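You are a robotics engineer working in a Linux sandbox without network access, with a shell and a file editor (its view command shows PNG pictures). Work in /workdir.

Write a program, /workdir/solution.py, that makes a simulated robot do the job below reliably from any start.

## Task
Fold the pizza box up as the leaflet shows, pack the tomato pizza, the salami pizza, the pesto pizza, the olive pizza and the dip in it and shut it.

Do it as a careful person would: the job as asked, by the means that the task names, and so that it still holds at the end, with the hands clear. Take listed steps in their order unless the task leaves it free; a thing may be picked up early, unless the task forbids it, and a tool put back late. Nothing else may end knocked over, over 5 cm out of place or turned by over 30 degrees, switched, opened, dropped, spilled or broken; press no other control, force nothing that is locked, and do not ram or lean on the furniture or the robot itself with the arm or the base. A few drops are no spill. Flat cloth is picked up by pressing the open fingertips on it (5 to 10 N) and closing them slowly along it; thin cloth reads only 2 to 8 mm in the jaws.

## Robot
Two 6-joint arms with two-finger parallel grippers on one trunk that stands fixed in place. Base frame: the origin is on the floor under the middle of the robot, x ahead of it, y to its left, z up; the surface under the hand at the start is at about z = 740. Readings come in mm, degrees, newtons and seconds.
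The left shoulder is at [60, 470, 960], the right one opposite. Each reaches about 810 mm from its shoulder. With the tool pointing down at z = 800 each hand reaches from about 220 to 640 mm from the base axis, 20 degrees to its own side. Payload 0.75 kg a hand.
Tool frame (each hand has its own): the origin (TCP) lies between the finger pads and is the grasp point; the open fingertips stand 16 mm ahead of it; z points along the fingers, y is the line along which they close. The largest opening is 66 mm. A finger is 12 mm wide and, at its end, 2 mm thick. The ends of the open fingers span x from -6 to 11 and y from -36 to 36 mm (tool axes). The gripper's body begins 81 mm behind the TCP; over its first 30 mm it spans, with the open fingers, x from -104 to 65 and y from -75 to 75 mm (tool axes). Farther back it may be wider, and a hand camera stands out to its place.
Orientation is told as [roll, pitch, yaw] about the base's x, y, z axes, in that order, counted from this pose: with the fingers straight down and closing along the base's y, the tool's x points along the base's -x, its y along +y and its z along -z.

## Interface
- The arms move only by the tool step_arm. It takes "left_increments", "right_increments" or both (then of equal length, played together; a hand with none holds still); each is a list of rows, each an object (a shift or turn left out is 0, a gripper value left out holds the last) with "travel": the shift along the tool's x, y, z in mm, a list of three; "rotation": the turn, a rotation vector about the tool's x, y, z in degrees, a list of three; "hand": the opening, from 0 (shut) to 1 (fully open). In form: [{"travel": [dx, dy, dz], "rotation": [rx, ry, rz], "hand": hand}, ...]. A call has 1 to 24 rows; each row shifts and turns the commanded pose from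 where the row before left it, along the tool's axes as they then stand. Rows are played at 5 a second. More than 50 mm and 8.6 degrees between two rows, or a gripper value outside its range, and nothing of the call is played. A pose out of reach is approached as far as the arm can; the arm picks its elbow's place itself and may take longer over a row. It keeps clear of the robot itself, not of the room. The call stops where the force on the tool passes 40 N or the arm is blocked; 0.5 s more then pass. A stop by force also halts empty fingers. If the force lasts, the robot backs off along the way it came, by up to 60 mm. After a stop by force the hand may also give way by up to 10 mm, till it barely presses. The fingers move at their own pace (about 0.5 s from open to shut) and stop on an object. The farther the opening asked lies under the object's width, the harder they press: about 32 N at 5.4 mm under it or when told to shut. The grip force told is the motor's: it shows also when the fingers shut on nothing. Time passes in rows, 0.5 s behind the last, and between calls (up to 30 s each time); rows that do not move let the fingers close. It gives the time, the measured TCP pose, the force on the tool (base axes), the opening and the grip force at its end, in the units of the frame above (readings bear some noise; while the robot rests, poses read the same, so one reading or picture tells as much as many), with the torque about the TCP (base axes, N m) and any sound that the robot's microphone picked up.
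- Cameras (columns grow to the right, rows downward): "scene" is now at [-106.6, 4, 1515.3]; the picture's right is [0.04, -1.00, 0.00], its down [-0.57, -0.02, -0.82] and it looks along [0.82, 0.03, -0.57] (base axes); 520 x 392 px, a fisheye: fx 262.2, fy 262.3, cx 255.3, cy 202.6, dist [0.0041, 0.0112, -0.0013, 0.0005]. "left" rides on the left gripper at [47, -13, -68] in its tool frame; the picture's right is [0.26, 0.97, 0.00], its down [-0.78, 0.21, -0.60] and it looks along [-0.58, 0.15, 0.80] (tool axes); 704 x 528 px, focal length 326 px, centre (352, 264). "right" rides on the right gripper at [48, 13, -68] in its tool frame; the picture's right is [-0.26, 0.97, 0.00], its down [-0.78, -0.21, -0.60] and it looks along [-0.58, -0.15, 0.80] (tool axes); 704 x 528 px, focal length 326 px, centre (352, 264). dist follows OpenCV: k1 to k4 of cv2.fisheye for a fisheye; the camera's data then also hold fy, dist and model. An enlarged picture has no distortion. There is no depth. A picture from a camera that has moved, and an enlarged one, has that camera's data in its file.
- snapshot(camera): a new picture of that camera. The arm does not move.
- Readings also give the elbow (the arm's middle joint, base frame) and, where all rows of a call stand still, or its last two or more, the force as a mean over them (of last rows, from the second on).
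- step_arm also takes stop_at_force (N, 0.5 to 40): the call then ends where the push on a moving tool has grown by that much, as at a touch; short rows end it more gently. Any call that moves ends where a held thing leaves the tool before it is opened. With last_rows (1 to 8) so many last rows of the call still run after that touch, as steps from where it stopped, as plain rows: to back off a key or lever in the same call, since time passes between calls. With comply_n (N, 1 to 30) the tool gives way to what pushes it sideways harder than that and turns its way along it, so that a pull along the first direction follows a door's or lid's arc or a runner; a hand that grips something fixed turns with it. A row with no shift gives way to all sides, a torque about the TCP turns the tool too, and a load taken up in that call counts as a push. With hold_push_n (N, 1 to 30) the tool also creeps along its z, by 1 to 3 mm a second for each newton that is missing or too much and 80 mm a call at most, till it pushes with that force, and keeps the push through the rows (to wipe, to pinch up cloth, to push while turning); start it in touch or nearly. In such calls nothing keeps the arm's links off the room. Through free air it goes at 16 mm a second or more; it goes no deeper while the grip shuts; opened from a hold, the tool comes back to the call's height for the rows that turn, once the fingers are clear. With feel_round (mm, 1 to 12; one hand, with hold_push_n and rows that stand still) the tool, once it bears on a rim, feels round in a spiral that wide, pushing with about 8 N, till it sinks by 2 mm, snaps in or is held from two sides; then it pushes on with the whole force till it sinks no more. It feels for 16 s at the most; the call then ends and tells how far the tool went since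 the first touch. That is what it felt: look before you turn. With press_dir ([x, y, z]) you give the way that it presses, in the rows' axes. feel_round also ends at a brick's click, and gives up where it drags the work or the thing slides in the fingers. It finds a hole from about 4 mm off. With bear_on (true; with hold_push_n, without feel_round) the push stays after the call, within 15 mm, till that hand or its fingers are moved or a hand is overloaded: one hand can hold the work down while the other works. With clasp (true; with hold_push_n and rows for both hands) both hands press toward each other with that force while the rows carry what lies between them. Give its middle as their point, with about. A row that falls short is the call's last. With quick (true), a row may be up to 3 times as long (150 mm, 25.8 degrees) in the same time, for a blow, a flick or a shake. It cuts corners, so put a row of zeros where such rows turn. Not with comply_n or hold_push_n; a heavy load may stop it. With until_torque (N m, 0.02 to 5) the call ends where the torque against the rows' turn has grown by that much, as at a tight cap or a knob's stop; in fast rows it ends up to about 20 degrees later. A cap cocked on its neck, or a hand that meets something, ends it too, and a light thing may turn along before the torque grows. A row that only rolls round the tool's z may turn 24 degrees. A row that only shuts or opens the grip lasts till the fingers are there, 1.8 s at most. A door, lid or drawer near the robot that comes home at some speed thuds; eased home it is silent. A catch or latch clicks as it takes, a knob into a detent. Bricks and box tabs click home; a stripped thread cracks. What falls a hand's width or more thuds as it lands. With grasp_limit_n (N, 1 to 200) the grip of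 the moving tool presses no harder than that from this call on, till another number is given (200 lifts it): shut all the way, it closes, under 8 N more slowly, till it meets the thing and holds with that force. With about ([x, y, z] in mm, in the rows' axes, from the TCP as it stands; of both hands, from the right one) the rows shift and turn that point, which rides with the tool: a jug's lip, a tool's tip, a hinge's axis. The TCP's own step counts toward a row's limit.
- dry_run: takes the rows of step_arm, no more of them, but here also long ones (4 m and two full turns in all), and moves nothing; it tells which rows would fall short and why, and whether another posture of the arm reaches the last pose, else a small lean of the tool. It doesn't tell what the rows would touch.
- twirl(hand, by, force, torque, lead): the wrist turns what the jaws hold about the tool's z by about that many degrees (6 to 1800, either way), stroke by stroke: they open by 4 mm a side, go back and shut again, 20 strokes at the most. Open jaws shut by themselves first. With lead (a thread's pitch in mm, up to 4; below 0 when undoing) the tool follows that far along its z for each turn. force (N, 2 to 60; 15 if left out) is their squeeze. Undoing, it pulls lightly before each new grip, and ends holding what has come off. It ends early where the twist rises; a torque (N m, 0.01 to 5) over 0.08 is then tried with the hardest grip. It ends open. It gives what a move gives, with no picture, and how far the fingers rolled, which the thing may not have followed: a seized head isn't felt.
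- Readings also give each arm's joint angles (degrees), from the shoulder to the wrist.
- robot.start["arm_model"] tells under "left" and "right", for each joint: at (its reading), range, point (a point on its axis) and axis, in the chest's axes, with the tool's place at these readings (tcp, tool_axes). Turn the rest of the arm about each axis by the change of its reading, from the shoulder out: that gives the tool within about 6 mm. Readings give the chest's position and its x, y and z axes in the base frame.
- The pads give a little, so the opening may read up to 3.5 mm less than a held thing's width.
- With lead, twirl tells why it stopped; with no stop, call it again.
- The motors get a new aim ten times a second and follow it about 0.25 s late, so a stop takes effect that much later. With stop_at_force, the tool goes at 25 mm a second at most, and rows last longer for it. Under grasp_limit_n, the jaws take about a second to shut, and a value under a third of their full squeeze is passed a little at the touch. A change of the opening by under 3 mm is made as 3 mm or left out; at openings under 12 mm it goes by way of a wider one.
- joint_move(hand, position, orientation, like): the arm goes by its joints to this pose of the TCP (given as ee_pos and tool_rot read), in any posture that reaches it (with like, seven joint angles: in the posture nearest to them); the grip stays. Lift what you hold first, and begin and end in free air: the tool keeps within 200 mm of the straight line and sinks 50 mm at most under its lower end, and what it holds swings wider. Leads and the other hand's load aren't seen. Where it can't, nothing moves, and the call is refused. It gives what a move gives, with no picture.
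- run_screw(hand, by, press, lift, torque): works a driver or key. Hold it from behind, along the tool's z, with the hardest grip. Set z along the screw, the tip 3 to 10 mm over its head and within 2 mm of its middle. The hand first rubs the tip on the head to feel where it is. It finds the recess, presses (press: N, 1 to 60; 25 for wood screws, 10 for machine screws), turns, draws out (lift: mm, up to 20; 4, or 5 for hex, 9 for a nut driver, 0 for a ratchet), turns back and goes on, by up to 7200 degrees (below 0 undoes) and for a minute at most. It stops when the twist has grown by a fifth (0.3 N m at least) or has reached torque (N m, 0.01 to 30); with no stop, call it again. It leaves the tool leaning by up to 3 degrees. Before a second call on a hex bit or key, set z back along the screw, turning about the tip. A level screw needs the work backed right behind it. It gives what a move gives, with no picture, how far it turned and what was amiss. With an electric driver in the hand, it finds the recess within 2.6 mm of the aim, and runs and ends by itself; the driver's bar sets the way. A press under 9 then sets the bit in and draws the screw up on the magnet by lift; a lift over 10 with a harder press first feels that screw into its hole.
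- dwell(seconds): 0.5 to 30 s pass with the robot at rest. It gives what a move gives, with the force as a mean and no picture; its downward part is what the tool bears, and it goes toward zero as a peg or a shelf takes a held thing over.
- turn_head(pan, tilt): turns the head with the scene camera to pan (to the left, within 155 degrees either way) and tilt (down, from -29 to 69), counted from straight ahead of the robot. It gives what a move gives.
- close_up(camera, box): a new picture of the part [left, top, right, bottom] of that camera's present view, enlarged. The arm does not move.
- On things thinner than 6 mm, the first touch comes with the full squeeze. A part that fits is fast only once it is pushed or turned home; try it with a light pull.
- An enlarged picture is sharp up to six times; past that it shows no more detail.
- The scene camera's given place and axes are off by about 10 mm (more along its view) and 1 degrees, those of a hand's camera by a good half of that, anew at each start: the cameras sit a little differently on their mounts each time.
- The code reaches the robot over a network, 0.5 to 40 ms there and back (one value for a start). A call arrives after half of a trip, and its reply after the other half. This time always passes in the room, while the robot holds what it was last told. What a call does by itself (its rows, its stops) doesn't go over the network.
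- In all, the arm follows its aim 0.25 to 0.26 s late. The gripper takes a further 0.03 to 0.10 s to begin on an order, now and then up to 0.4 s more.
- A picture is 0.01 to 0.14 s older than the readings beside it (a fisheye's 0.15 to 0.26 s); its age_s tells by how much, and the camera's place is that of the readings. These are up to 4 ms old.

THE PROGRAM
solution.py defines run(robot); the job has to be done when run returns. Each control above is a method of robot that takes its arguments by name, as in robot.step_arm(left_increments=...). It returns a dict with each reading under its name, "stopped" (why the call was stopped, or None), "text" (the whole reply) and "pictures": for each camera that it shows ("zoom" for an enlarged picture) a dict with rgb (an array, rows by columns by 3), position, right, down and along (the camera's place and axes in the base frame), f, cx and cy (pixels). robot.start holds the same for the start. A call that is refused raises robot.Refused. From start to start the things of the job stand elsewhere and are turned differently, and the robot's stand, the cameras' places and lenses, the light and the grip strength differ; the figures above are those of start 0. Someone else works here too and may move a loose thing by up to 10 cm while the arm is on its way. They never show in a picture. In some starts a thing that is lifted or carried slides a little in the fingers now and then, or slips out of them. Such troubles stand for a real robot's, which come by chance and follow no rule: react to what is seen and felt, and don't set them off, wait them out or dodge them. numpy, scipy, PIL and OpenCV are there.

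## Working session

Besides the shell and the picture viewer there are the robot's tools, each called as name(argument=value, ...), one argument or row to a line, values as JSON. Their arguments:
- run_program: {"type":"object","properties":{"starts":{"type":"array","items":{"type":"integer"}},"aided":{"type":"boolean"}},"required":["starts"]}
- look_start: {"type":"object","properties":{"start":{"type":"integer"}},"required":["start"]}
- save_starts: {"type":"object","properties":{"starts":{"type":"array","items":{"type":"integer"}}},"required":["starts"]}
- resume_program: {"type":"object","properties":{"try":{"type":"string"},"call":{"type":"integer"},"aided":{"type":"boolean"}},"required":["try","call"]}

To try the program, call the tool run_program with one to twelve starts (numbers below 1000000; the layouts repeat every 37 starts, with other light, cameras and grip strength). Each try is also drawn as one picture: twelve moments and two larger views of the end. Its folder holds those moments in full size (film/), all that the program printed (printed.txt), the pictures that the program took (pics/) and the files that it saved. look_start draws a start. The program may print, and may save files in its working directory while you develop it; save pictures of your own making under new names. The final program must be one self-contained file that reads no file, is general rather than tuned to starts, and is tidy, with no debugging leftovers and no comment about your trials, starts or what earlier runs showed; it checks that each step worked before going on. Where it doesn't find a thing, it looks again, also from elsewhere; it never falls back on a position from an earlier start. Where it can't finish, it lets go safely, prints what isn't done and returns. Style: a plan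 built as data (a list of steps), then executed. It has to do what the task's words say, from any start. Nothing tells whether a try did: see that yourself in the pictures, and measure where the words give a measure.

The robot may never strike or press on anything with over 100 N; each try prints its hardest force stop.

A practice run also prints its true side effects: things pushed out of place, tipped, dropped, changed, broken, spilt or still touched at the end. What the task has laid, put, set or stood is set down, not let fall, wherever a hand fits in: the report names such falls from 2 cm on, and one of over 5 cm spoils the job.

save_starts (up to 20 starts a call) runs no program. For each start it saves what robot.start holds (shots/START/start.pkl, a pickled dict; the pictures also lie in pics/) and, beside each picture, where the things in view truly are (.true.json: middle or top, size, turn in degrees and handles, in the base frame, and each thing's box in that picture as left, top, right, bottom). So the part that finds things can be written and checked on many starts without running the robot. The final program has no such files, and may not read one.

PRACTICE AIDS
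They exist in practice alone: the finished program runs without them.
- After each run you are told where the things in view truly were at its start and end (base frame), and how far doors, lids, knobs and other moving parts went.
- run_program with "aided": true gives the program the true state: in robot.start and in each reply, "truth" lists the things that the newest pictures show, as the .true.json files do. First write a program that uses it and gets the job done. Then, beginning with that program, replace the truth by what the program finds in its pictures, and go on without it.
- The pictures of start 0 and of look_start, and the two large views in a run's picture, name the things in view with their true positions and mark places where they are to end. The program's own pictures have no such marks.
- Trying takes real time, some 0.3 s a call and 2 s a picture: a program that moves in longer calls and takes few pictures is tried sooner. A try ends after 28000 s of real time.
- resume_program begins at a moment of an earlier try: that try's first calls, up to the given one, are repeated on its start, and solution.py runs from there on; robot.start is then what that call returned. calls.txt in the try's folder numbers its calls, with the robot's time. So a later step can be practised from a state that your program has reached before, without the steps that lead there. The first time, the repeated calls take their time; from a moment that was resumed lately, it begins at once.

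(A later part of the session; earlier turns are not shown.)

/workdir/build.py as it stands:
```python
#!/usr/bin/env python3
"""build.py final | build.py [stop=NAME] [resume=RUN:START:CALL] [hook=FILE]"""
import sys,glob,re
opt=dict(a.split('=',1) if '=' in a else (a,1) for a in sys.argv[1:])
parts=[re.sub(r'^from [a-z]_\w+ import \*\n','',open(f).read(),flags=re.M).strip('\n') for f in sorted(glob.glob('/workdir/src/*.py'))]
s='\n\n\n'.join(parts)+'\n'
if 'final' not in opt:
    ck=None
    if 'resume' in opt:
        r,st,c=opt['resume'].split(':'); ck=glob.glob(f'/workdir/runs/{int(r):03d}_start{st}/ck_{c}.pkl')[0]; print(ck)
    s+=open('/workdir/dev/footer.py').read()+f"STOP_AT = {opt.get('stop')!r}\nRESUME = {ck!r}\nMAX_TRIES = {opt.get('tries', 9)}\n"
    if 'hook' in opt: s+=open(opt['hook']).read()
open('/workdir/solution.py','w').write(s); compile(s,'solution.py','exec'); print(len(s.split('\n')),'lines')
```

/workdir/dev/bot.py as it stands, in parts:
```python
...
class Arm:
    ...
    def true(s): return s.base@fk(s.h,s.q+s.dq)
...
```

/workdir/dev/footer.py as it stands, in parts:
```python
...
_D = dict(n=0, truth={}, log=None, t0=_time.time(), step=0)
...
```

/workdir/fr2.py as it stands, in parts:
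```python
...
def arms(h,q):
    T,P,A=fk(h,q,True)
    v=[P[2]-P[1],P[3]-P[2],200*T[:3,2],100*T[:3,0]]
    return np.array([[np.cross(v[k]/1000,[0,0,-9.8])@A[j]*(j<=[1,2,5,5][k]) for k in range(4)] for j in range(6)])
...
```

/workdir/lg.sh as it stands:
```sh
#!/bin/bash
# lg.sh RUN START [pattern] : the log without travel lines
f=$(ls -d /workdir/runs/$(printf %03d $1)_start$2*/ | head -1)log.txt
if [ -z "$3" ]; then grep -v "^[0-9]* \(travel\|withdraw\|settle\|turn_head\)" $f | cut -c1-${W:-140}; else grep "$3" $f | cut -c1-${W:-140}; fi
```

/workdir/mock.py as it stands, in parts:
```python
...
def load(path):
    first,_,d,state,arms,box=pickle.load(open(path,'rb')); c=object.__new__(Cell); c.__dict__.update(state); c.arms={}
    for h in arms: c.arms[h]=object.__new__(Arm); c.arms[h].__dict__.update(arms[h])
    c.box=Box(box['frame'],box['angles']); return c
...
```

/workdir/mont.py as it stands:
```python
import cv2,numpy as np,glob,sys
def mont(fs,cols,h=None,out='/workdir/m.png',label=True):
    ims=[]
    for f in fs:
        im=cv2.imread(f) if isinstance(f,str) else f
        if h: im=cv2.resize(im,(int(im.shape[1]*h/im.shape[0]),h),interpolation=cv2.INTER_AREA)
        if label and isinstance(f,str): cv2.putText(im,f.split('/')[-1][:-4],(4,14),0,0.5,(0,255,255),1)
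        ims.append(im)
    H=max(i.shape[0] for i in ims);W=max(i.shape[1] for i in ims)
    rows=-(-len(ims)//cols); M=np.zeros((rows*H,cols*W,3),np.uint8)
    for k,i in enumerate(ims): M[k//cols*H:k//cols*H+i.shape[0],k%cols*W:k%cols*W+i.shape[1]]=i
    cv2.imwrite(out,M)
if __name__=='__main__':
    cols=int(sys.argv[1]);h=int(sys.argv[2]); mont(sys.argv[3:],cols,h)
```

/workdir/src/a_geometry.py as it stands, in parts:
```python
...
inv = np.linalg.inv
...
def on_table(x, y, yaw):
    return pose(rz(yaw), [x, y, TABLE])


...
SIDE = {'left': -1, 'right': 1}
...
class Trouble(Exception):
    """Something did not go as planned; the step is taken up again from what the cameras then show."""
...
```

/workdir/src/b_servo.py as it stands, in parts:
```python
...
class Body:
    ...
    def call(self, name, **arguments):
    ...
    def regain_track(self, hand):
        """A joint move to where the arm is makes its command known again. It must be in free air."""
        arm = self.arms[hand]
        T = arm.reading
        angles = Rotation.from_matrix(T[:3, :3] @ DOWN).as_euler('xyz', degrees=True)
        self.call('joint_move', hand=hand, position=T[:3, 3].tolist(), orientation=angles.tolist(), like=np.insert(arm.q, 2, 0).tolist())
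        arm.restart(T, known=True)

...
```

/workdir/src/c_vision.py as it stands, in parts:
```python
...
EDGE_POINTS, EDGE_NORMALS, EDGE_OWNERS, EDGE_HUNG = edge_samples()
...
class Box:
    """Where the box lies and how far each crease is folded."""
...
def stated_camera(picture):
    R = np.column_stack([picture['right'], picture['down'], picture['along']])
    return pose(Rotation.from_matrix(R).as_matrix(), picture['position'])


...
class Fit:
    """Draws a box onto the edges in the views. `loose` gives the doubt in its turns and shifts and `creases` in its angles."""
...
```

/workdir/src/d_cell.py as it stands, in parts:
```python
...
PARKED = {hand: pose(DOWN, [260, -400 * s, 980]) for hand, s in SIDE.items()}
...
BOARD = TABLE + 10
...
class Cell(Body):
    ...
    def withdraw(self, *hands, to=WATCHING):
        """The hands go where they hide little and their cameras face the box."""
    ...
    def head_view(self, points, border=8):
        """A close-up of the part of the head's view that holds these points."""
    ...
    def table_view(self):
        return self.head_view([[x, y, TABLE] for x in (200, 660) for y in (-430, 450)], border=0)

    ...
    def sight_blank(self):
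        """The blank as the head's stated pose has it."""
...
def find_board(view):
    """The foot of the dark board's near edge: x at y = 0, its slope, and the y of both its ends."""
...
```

```bash
cd /workdir; W=150 ./lg.sh 90 2 | grep -v "roll_edge\|pry\|hold\|let_go" | sed 's/wt=[0-9.]*([0-9]*) //; s/iw=[0-9.]*([0-9]*) *//' | head -150; cat runs/090_start2/printed.txt
```

```text
574 ==== ATTEMPT fold in the far wing fw=90 wt=82 iw=97 bw=37 lid=-2 flap=20 fs=89 ffe=90 fbe=88 fwg=67 ns=89 nfe=90 nbe=88 box355,-35,741,3,0
576 LOOK [357.9 -34.4 740. ] 3.6 d[2.9 0.6] 0.6 m280/0 rms0.30 flap=26.5(20)
577 pin r:e[-3.8 -0.4 -0.2] F[-4. -3. 18.] w0.0 g18.7 box356,-34,741,3,0 
579 fold_wing l:e[0.1 0.6 0.2] F[1. 1. 0.] w62.7 g0.0  
580 fold_wing l:e[5.2 1.8 2.8] F[2. 0. 1.] w11.8 g6.6 fwg=150 box354,-33,741,5,0 stopped in row 19 (left hand): the held thing left the tool; the comm
581 fold_wing l:e[4.6 2.5 2.2] F[-2. -0.  1.] w10.1 g4.6 r:e[-4.8  1.2 -0.2] F[-3. -3.  8.] w0.0 g18.6 fwg=155 stopped in row 5 (left hand): the held 
582 fold_wing l:e[3.5 3.6 0.5] F[4. 5. 3.] w10.1 g4.0 r:e[-4.8  1.3 -0.2] F[-7. -5. 24.] w0.0 g19.3 box354,-32,741,5,0 
583 fold_wing bw=38 box354,-32,741,6,0 
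584 fold_wing l:e[-0.8 -0.6 -2.9] F[0. 1. 1.] w55.7 g0.0 lid=-1 fwg=88 
585 fold_wing l:e[-0.6 -0.3 -2. ] F[ 0.  0. -2.] w55.7 g0.0  
586 unpin r:e[-0.9 -0.7 -2.1] F[ 0.  0. -2.] w0.0 g19.4  
597 LOOK [356.8 -31.9 740. ] 5.8 d[2.8 0.1] -0.2 m631/0 rms0.34 bw=38.0(37) flap=21.0(20) fwg=87.4(88)
597 ==== RESULT 574 fold in the far wing bw=38(37) fwg=87(88) flap=21(20)  t57
597 ==== ATTEMPT fold in the far wing fw=90 wt=82 iw=97 bw=37 flap=20 fs=89 ffe=90 fbe=88 fwg=88 ns=89 nfe=90 nbe=88 box354,-32,741,6,0
599 LOOK [356.8 -32.  740. ] 5.9 d[2.8 0. ] -0.1 m327/0 rms0.29 
600 pin r:e[ 0.5 -0.1 -0.2] F[ 2.  1. 18.] w0.0 g16.6  
602 fold_wing l:e[ 0.9  1.4 -0.7] F[ 1. -0.  2.] w56.6 g0.1  
605 fold_wing l:e[3.5 1.  0.9] F[-1.  1.  1.] w5.3 g12.9 fwg=172 stopped in row 17 (left hand): the held thing left the tool; the commanded pose is no
606 fold_wing l:e[ 2.4  2.2 -0.1] F[4. 3. 3.] w5.3 g12.5 r:e[-0.4 -0.1 -0.1] F[-2. -2. 19.] w0.0 g17.2  
607 fold_wing  
608 fold_wing l:e[-1.1  0.6 -2.6] F[ 0. -1.  0.] w54.6 g0.0 fwg=103 
609 fold_wing l:e[-1.4 -1.  -2.5] F[-1. -1. -2.] w54.6 g0.0  
610 unpin r:e[-0.  -0.4 -4. ] F[ 0. -0. -3.] w0.0 g16.9 box353,-33,741,6,0 
621 LOOK [355.5 -32.2 740. ] 6.4 d[2.5 0.8] 0.4 m625/0 rms0.37 bw=37.4(37) flap=21.8(20) fwg=101.9(103)
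621 ==== RESULT 597 fold in the far wing bw=37(37) fwg=102(103) flap=22(20) ok t109
621 ==== ATTEMPT fold in the near wing fw=90 wt=82 iw=97 bw=37 lid=-1 flap=20 fs=89 ffe=90 fbe=88 fwg=103 ns=89 nfe=90 nbe=88 box353,-33,741,6,0
623 LOOK [355.5 -32.2 740. ] 6.5 d[2.5 0.8] 0.5 m348/0 rms0.31 
624 slide_by_side r:e[-0.9  0.4 -0.7] F[1. 0. 0.] w24.1 g0.0  
625 slide_by_side r:e[-1.4  0.7 -2.7] F[ 2.  1. 11.] w2.0 g23.8 box352,-33,742,6,0 
626 slide_by_side r:e[ 0.4 -0.5 -1.1] F[ 3.  3. -2.] w2.0 g24.0 box355,-36,742,-9,0 
627 slide_by_side r:e[1.8 1.  1.1] F[ 0. -1. -2.] w19.9 g0.1 bw=38 box355,-36,741,-9,0 
632 LOOK [357.2 -35.2 740. ] -8.8 d[2.2 0.8] 0.2 m631/0 rms0.36 
634 LOOK [357.3 -35.5 740. ] -8.6 d[2.3 0.5] 0.4 m304/0 rms0.31 
635 pin r:e[-0.9 -1.4 -0.4] F[-2. -3. 16.] w0.0 g18.2 box355,-35,741,-9,0 
637 bend l:e[-0.6  0.4  1.5] F[-2.  1.  2.] w24.1 g0.2  
639 bend l:e[-0.3 -0.1  0.4] F[-2. -1.  0.] w2.0 g24.2  
640 bend l:e[0.8 0.1 0.5] F[-2.  2.  2.] w2.2 g23.9 bw=37 lid=-2 flap=15 nwg=116 
641 bend nwg=117 box356,-35,741,-9,0 
642 bend l:e[1.1 0.1 0.5] F[ 4. -2. -0.] w17.9 g0.0 bw=36 lid=-1 flap=20 nwg=68 
643 bend l:e[-1.2  0.1 -2. ] F[ 0.  0. -2.] w17.9 g0.1  
644 unpin r:e[-0.2 -0.5  0.8] F[-0.  1. -2.] w0.0 g19.1 box355,-36,741,-9,0 
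652 LOOK [356.9 -35.4 740. ] -8.9 d[1.9 0.6] 0.1 m556/0 rms0.35 bw=36.6(36) flap=19.3(20) nwg=57.3(68)
652 ==== RESULT 621 fold in the near wing bw=37(36) nwg=57(68) flap=19(20)  t180
652 ==== ATTEMPT fold in the near wing fw=90 wt=82 iw=97 bw=36 lid=-1 flap=20 fs=89 ffe=90 fbe=88 fwg=103 ns=89 nfe=90 nbe=88 nwg=68 box355,-36,741,-9
654 LOOK [357.3 -35.4 740. ] -8.7 d[2.3 0.6] 0.3 m289/0 rms0.30 nwg=57.1(68)
655 pin r:e[ 0.5  1.1 -0.3] F[ 0. -1. 20.] w0.0 g18.3  
658 fold_wing l:e[0.5 0.  0.5] F[-2.  1.  2.] w65.8 g0.0  
659 fold_wing l:e[-1.8  0.4 -0.9] F[-2.  2.  2.] w10.4 g2.9 nwg=154 box357,-37,741,-11,0 stopped in row 21 (left hand): the held thing left the tool; 
660 fold_wing l:e[-1.7  1.  -1.9] F[-2.  2. -2.] w10.6 g4.0 r:e[1.5 0.1 0. ] F[ 4.  5. 13.] w0.0 g17.9 nwg=151 
661 fold_wing  
662 fold_wing l:e[ 0.   0.3 -1.5] F[-1. -1.  2.] w55.4 g0.0 nwg=85 box357,-37,741,-12,0 
663 fold_wing l:e[ 0.7  0.  -1.9] F[ 1.  0. -3.] w55.4 g0.0  
664 unpin r:e[ 0.1 -1.6 -2.3] F[-1. -1. -2.] w0.0 g17.8 box356,-38,741,-12,0 
675 LOOK [358.3 -37.8 740. ] -11.5 d[2.3 0.2] 0.5 m660/0 rms0.33 bw=37.0(36) flap=19.2(20) nwg=86.2(85)
675 ==== RESULT 652 fold in the near wing bw=37(36) nwg=86(85) flap=19(20)  t231
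675 ==== ATTEMPT fold in the near wing fw=90 wt=82 iw=97 bw=36 flap=20 fs=89 ffe=90 fbe=88 fwg=103 ns=89 nfe=90 nbe=88 nwg=85 box356,-38,741,-12,0
677 LOOK [358.9 -37.5 740. ] -11.3 d[2.9 0.5] 0.7 m309/0 rms0.27 
678 pin r:e[-1.3 -0.  -0.2] F[-3. -3. 19.] w0.0 g18.6 box357,-38,741,-12,0 
680 fold_wing l:e[-0.2  1.3  0.8] F[-3.  0.  2.] w56.0 g0.0  
682 fold_wing l:e[-2.4 -0.6  0.3] F[-0.  0.  0.] w5.0 g15.2 bw=38 lid=-3 flap=18 nwg=172 
683 fold_wing box357,-37,741,-12,0 
684 fold_wing l:e[-0.4  0.1  0.8] F[-2.  0.  1.] w54.9 g0.0 lid=-1 flap=20 nwg=102 box358,-37,741,-12,0 
685 fold_wing l:e[ 0.2 -2.7  0.2] F[ 3. -0. -2.] w54.9 g0.1  
686 unpin r:e[ 0.5  0.5 -0.8] F[-1. -0. -1.] w0.0 g18.8 bw=37 box357,-38,741,-12,0 
693 LOOK [359.5 -37.4 740. ] -12.2 d[2.5 0.6] -0.2 m650/0 rms0.37 bw=37.6(37) flap=19.5(20) nwg=103.3(102)
693 ==== RESULT 675 fold in the near wing bw=38(37) nwg=103(102) flap=19(20) ok t280
693 ==== ATTEMPT fold the flap fw=90 wt=82 iw=97 bw=37 lid=-1 flap=20 fs=89 ffe=90 fbe=88 fwg=103 ns=89 nfe=90 nbe=88 nwg=102 box357,-38,741,-12,0
695 LOOK [360.2 -37.3 740. ] -12.0 d[3.2 0.7] 0.0 m310/0 rms0.29 
696 pin r:e[-0.3  0.6 -0.2] F[-2. -2. 19.] w0.0 g19.1 box358,-37,741,-12,0 
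698 bend l:e[ 0.1  1.9 -0.8] F[-1.  2.  2.] w24.4 g0.1  
702 bend l:e[-0.1  0.3 -0.5] F[-0. -0.  0.] w2.0 g24.3  
703 bend l:e[0.3 1.6 0.3] F[-1.  3.  0.] w2.2 g24.3 bw=36 lid=0 flap=82 
704 bend  
705 bend l:e[ 0.9 -0.3  0.2] F[ 3. -2. -0.] w17.9 g0.2 flap=47 
706 bend l:e[-2.   0.4 -0. ] F[-1.  0. -1.] w17.9 g0.1  
707 unpin r:e[0.  2.1 0.8] F[-0. -0. -2.] w0.0 g18.3  
714 LOOK [360.1 -36.9 740. ] -12.1 d[2.1 0.1] -0.1 m614/0 rms0.36 bw=37.5(37) flap=47.5(47)
714 ==== RESULT 693 fold the flap bw=37(37) flap=47(47) ok t328
714 END fw=90 wt=82 iw=97 bw=37 flap=47 fs=89 ffe=90 fbe=88 fwg=103 ns=89 nfe=90 nbe=88 nwg=102 box358,-37,741,-12,0
calls 714 first not done: None
```

```bash
cd /workdir; cat t17.py; ls t1[5-9].py t2*.py; head -30 t18.py; python3 - <<'EOF'
import json
for s in (0,2,14):
  names=set()
  for c in ('scene','left','right'):
    for t in json.load(open(f'/workdir/shots/{s}/pics/000_{c}.true.json'))['things']:
        if 'pizza' not in t['name'] and t['name'] not in names: names.add(t['name']); print(s,{k:v for k,v in t.items() if k in('name','centre','size','yaw','tilt')})
EOF
```

```text
from mock import *
cells=[load(glob.glob(p)[0]) for p in ('runs/076_start5/ck_173.pkl','runs/074_start2/ck_227.pkl')]
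for c,s in zip(cells,(5,2)):
    print(np.array(c.board),np.array(layout(s)[0]))
    for h in SIDE: T=pose(DOWN,[260,-100*SIDE[h],760]); print(h,c.arms[h].offsets,c.arms[h].as_read(T)[:3,3]-T[:3,3],rotation_vector(c.arms[h].as_read(T)[:3,:3]@DOWN))
step=[s for s in PLAN if s.name=='raise the near side'][0]
for s in range(20):
    out=[]
    for c in cells:
        c.board=layout(s)[0]; c.box=Box(on_table(350,-35,0)).folded({'far side':60}); needs=step.place.needs(c); t=time.time(); g=roomy_frame(c,step.place,needs)
        out.append(f'{g[:2,3]} {yaw_of(g):.0f} room {room(c,needs,g):.1f} t{time.time()-t:.1f}')
    print(s,np.array(c.board[:1]),*out)
t15.py
t16.py
t17.py
t18.py
t19.py
t2.py
t20.py
t21.py
t22.py
from mock import *
for st,n in((10,413),(2,370)):
  c,V=at_call(82,st,n); name='far back ear'
  box=c.box.folded({name:89})
  for a in range(-16,112,8): print(a,[round(float(agreement(v,box.folded({name:a}),1.5,among=CARRIED[name])),2) for v in V],end=' ')
  print()
show(V,box)
0 {'name': 'dip', 'centre': [586.0, -222.0, 763.0], 'size': [46.0, 46.0, 27.0], 'yaw': -94.0, 'tilt': 0}
2 {'name': 'dip', 'centre': [527.0, -199.0, 763.0], 'size': [46.0, 46.0, 27.0], 'yaw': -90.0, 'tilt': 0}
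14 {'name': 'dip', 'centre': [595.0, -156.0, 763.0], 'size': [46.0, 46.0, 27.0], 'yaw': -94.0, 'tilt': 0}
14 {'name': 'microphone capsule', 'centre': [348.0, -772.0, 763.0], 'size': [23.0, 23.0, 33.0], 'yaw': -180.0, 'tilt': 0}
14 {'name': 'microphone dock', 'centre': [428.0, -657.0, 755.0], 'size': [112.0, 112.0, 30.0], 'yaw': -90.0, 'tilt': 0}
14 {'name': 'capsule holder', 'centre': [348.0, -772.0, 748.0], 'size': [44.0, 44.0, 16.0], 'yaw': -90.0, 'tilt': 0}
14 {'name': 'slim battery', 'centre': [348.0, -539.0, 769.0], 'size': [14.0, 14.0, 50.0], 'yaw': -180.0, 'tilt': 0}
14 {'name': 'channel ring', 'centre': [498.0, -772.0, 744.0], 'size': [40.0, 40.0, 9.0], 'yaw': -180.0, 'tilt': 0}
14 {'name': 'cell holder', 'centre': [348.0, -487.0, 753.0], 'size': [150.0, 60.0, 26.0], 'yaw': -90.0, 'tilt': 0}
```

```bash
cd /workdir; ls runs/090_start2/pics | tail -6; python3 mont.py 3 520 $(ls runs/090_start2/pics/*.png | tail -3)
```

```text
775_zoom.json
775_zoom.png
776_left.json
776_left.png
777_right.json
777_right.png
```

View /workdir/m.png

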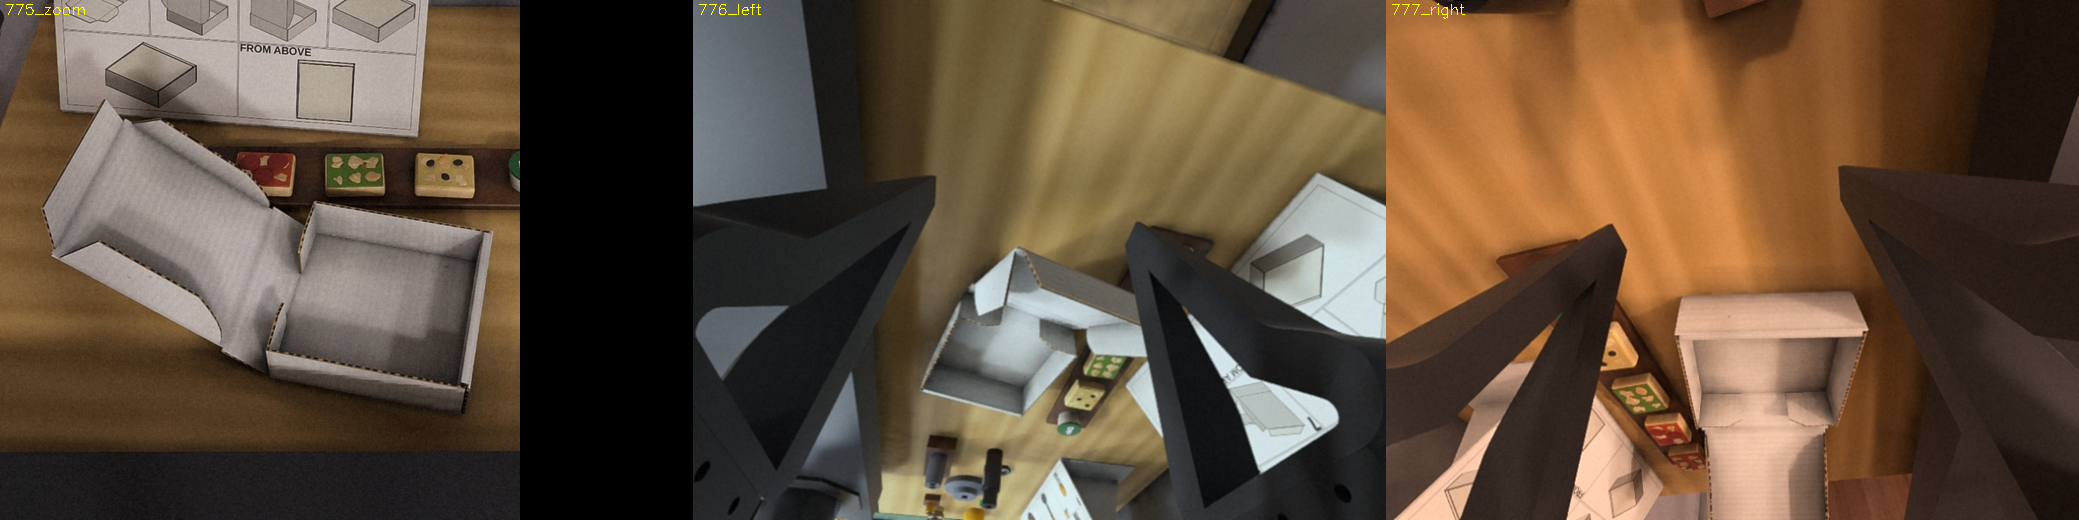

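```bash
cd /workdir; for d in runs/0[6-9]*; do n=$(ls $d/pics 2>/dev/null | grep -c zoom.png); [ "$n" -gt 0 ] && echo -n "$(basename $d):$n "; done; echo; for d in runs/0[0-5]*; do n=$(ls $d/pics 2>/dev/null | grep -c zoom.png); [ "$n" -gt 0 ] && echo -n "$(basename $d):$n "; done; echo; ls runs/076_start5/pics | grep zoom.png | head; ls runs/076_start5/*.pkl
```

```text
069_start10:2 069_start11:2 069_start2:2 069_start9:2 070_start11:11 071_start2:25 071_start8:38 074_start2:41 074_start5:29 076_start5:34 079_start5:24 081_start5:37 082_start10:51 082_start2:47 083_start2:53 084_start2:5 085_start2:34 086_start2:4 087_start2:14 088_start2:27 089_start2:49 090_start2:14 
002_start0:3 003_start0:3 004_start0:6 005_start0:8 006_start0:6 010_start0:4 011_start0:2 012_start0:2 013_start0:7 014_start0:3 015_start0:2 020_start0:1 026_start0:1 030_start0:1 031_start0:1 032_start0:1 033_start0:1 035_start0:1 036_start0:1 038_start0:1 039_start0:1 041_start0:2 042_start0:3 043_start0:5 044_start0:4 045_start0:3 046_start0:1 047_start0:1 
130_zoom.png
153_zoom.png
157_zoom.png
176_zoom.png
180_zoom.png
202_zoom.png
208_zoom.png
225_zoom.png
231_zoom.png
245_zoom.png
runs/076_start5/ck_104.pkl
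runs/076_start5/ck_128.pkl
runs/076_start5/ck_149.pkl
runs/076_start5/ck_173.pkl
runs/076_start5/ck_245.pkl
runs/076_start5/ck_298.pkl
runs/076_start5/ck_313.pkl
runs/076_start5/ck_329.pkl
runs/076_start5/ck_342.pkl
runs/076_start5/ck_357.pkl
runs/076_start5/ck_371.pkl
runs/076_start5/ck_385.pkl
```

```bash
cd /workdir; cat > hook_food.py <<'EOF'
def HOOK(cell):
    for hand, arm in cell.arms.items():
        cell.regain_track(hand)
        arm.mount = inv(arm.reading) @ stated_camera(cell.call('snapshot', camera=hand)['pictures'][hand])
    cell.withdraw(*SIDE, to=PARKED)
    cell.box = cell.sight_blank()
    edges = cell.box.edges()
    views = [cell.head_view(edges[part]) for part in (EDGE_POINTS[:, 1] < 100, EDGE_POINTS[:, 1] > 60)]
    seen = Fit(views, cell.box, (0.7, 0.7, 2, 30, 30, 15), radii=(10, 6, 4, 3, 2, 1.5, 1.5))
    b = _D['truth']['pizza box']; cell.box = Box(on_table(*b['centre'][:2], b['yaw']))
    cell.head_mount = inv(views[0].camera) @ cell.box.frame @ inv(seen.box.frame) @ views[0].camera
    table = cell.table_view(); cell.board = find_board(table); e, s, r, l = cell.board
    V = [table, cell.head_view([[e + s * y + dx, y, BOARD] for y in (r, l) for dx in (0, 150)])]
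    V += [cell.head_view([[e + s * y + dx, y, BOARD] for y in ys for dx in (0, 90)]) for ys in ((r, (r + l) / 2 + 40), ((r + l) / 2 - 40, l))]
    for v in V: v.fields = {}
    _pk.dump(([v.__dict__ for v in V], cell.board, _D['truth'], cell.box.frame), open('food.pkl', 'wb'))
    raise Trouble('data')
EOF
./build.py hook=hook_food.py
```

```text
1809 lines
```

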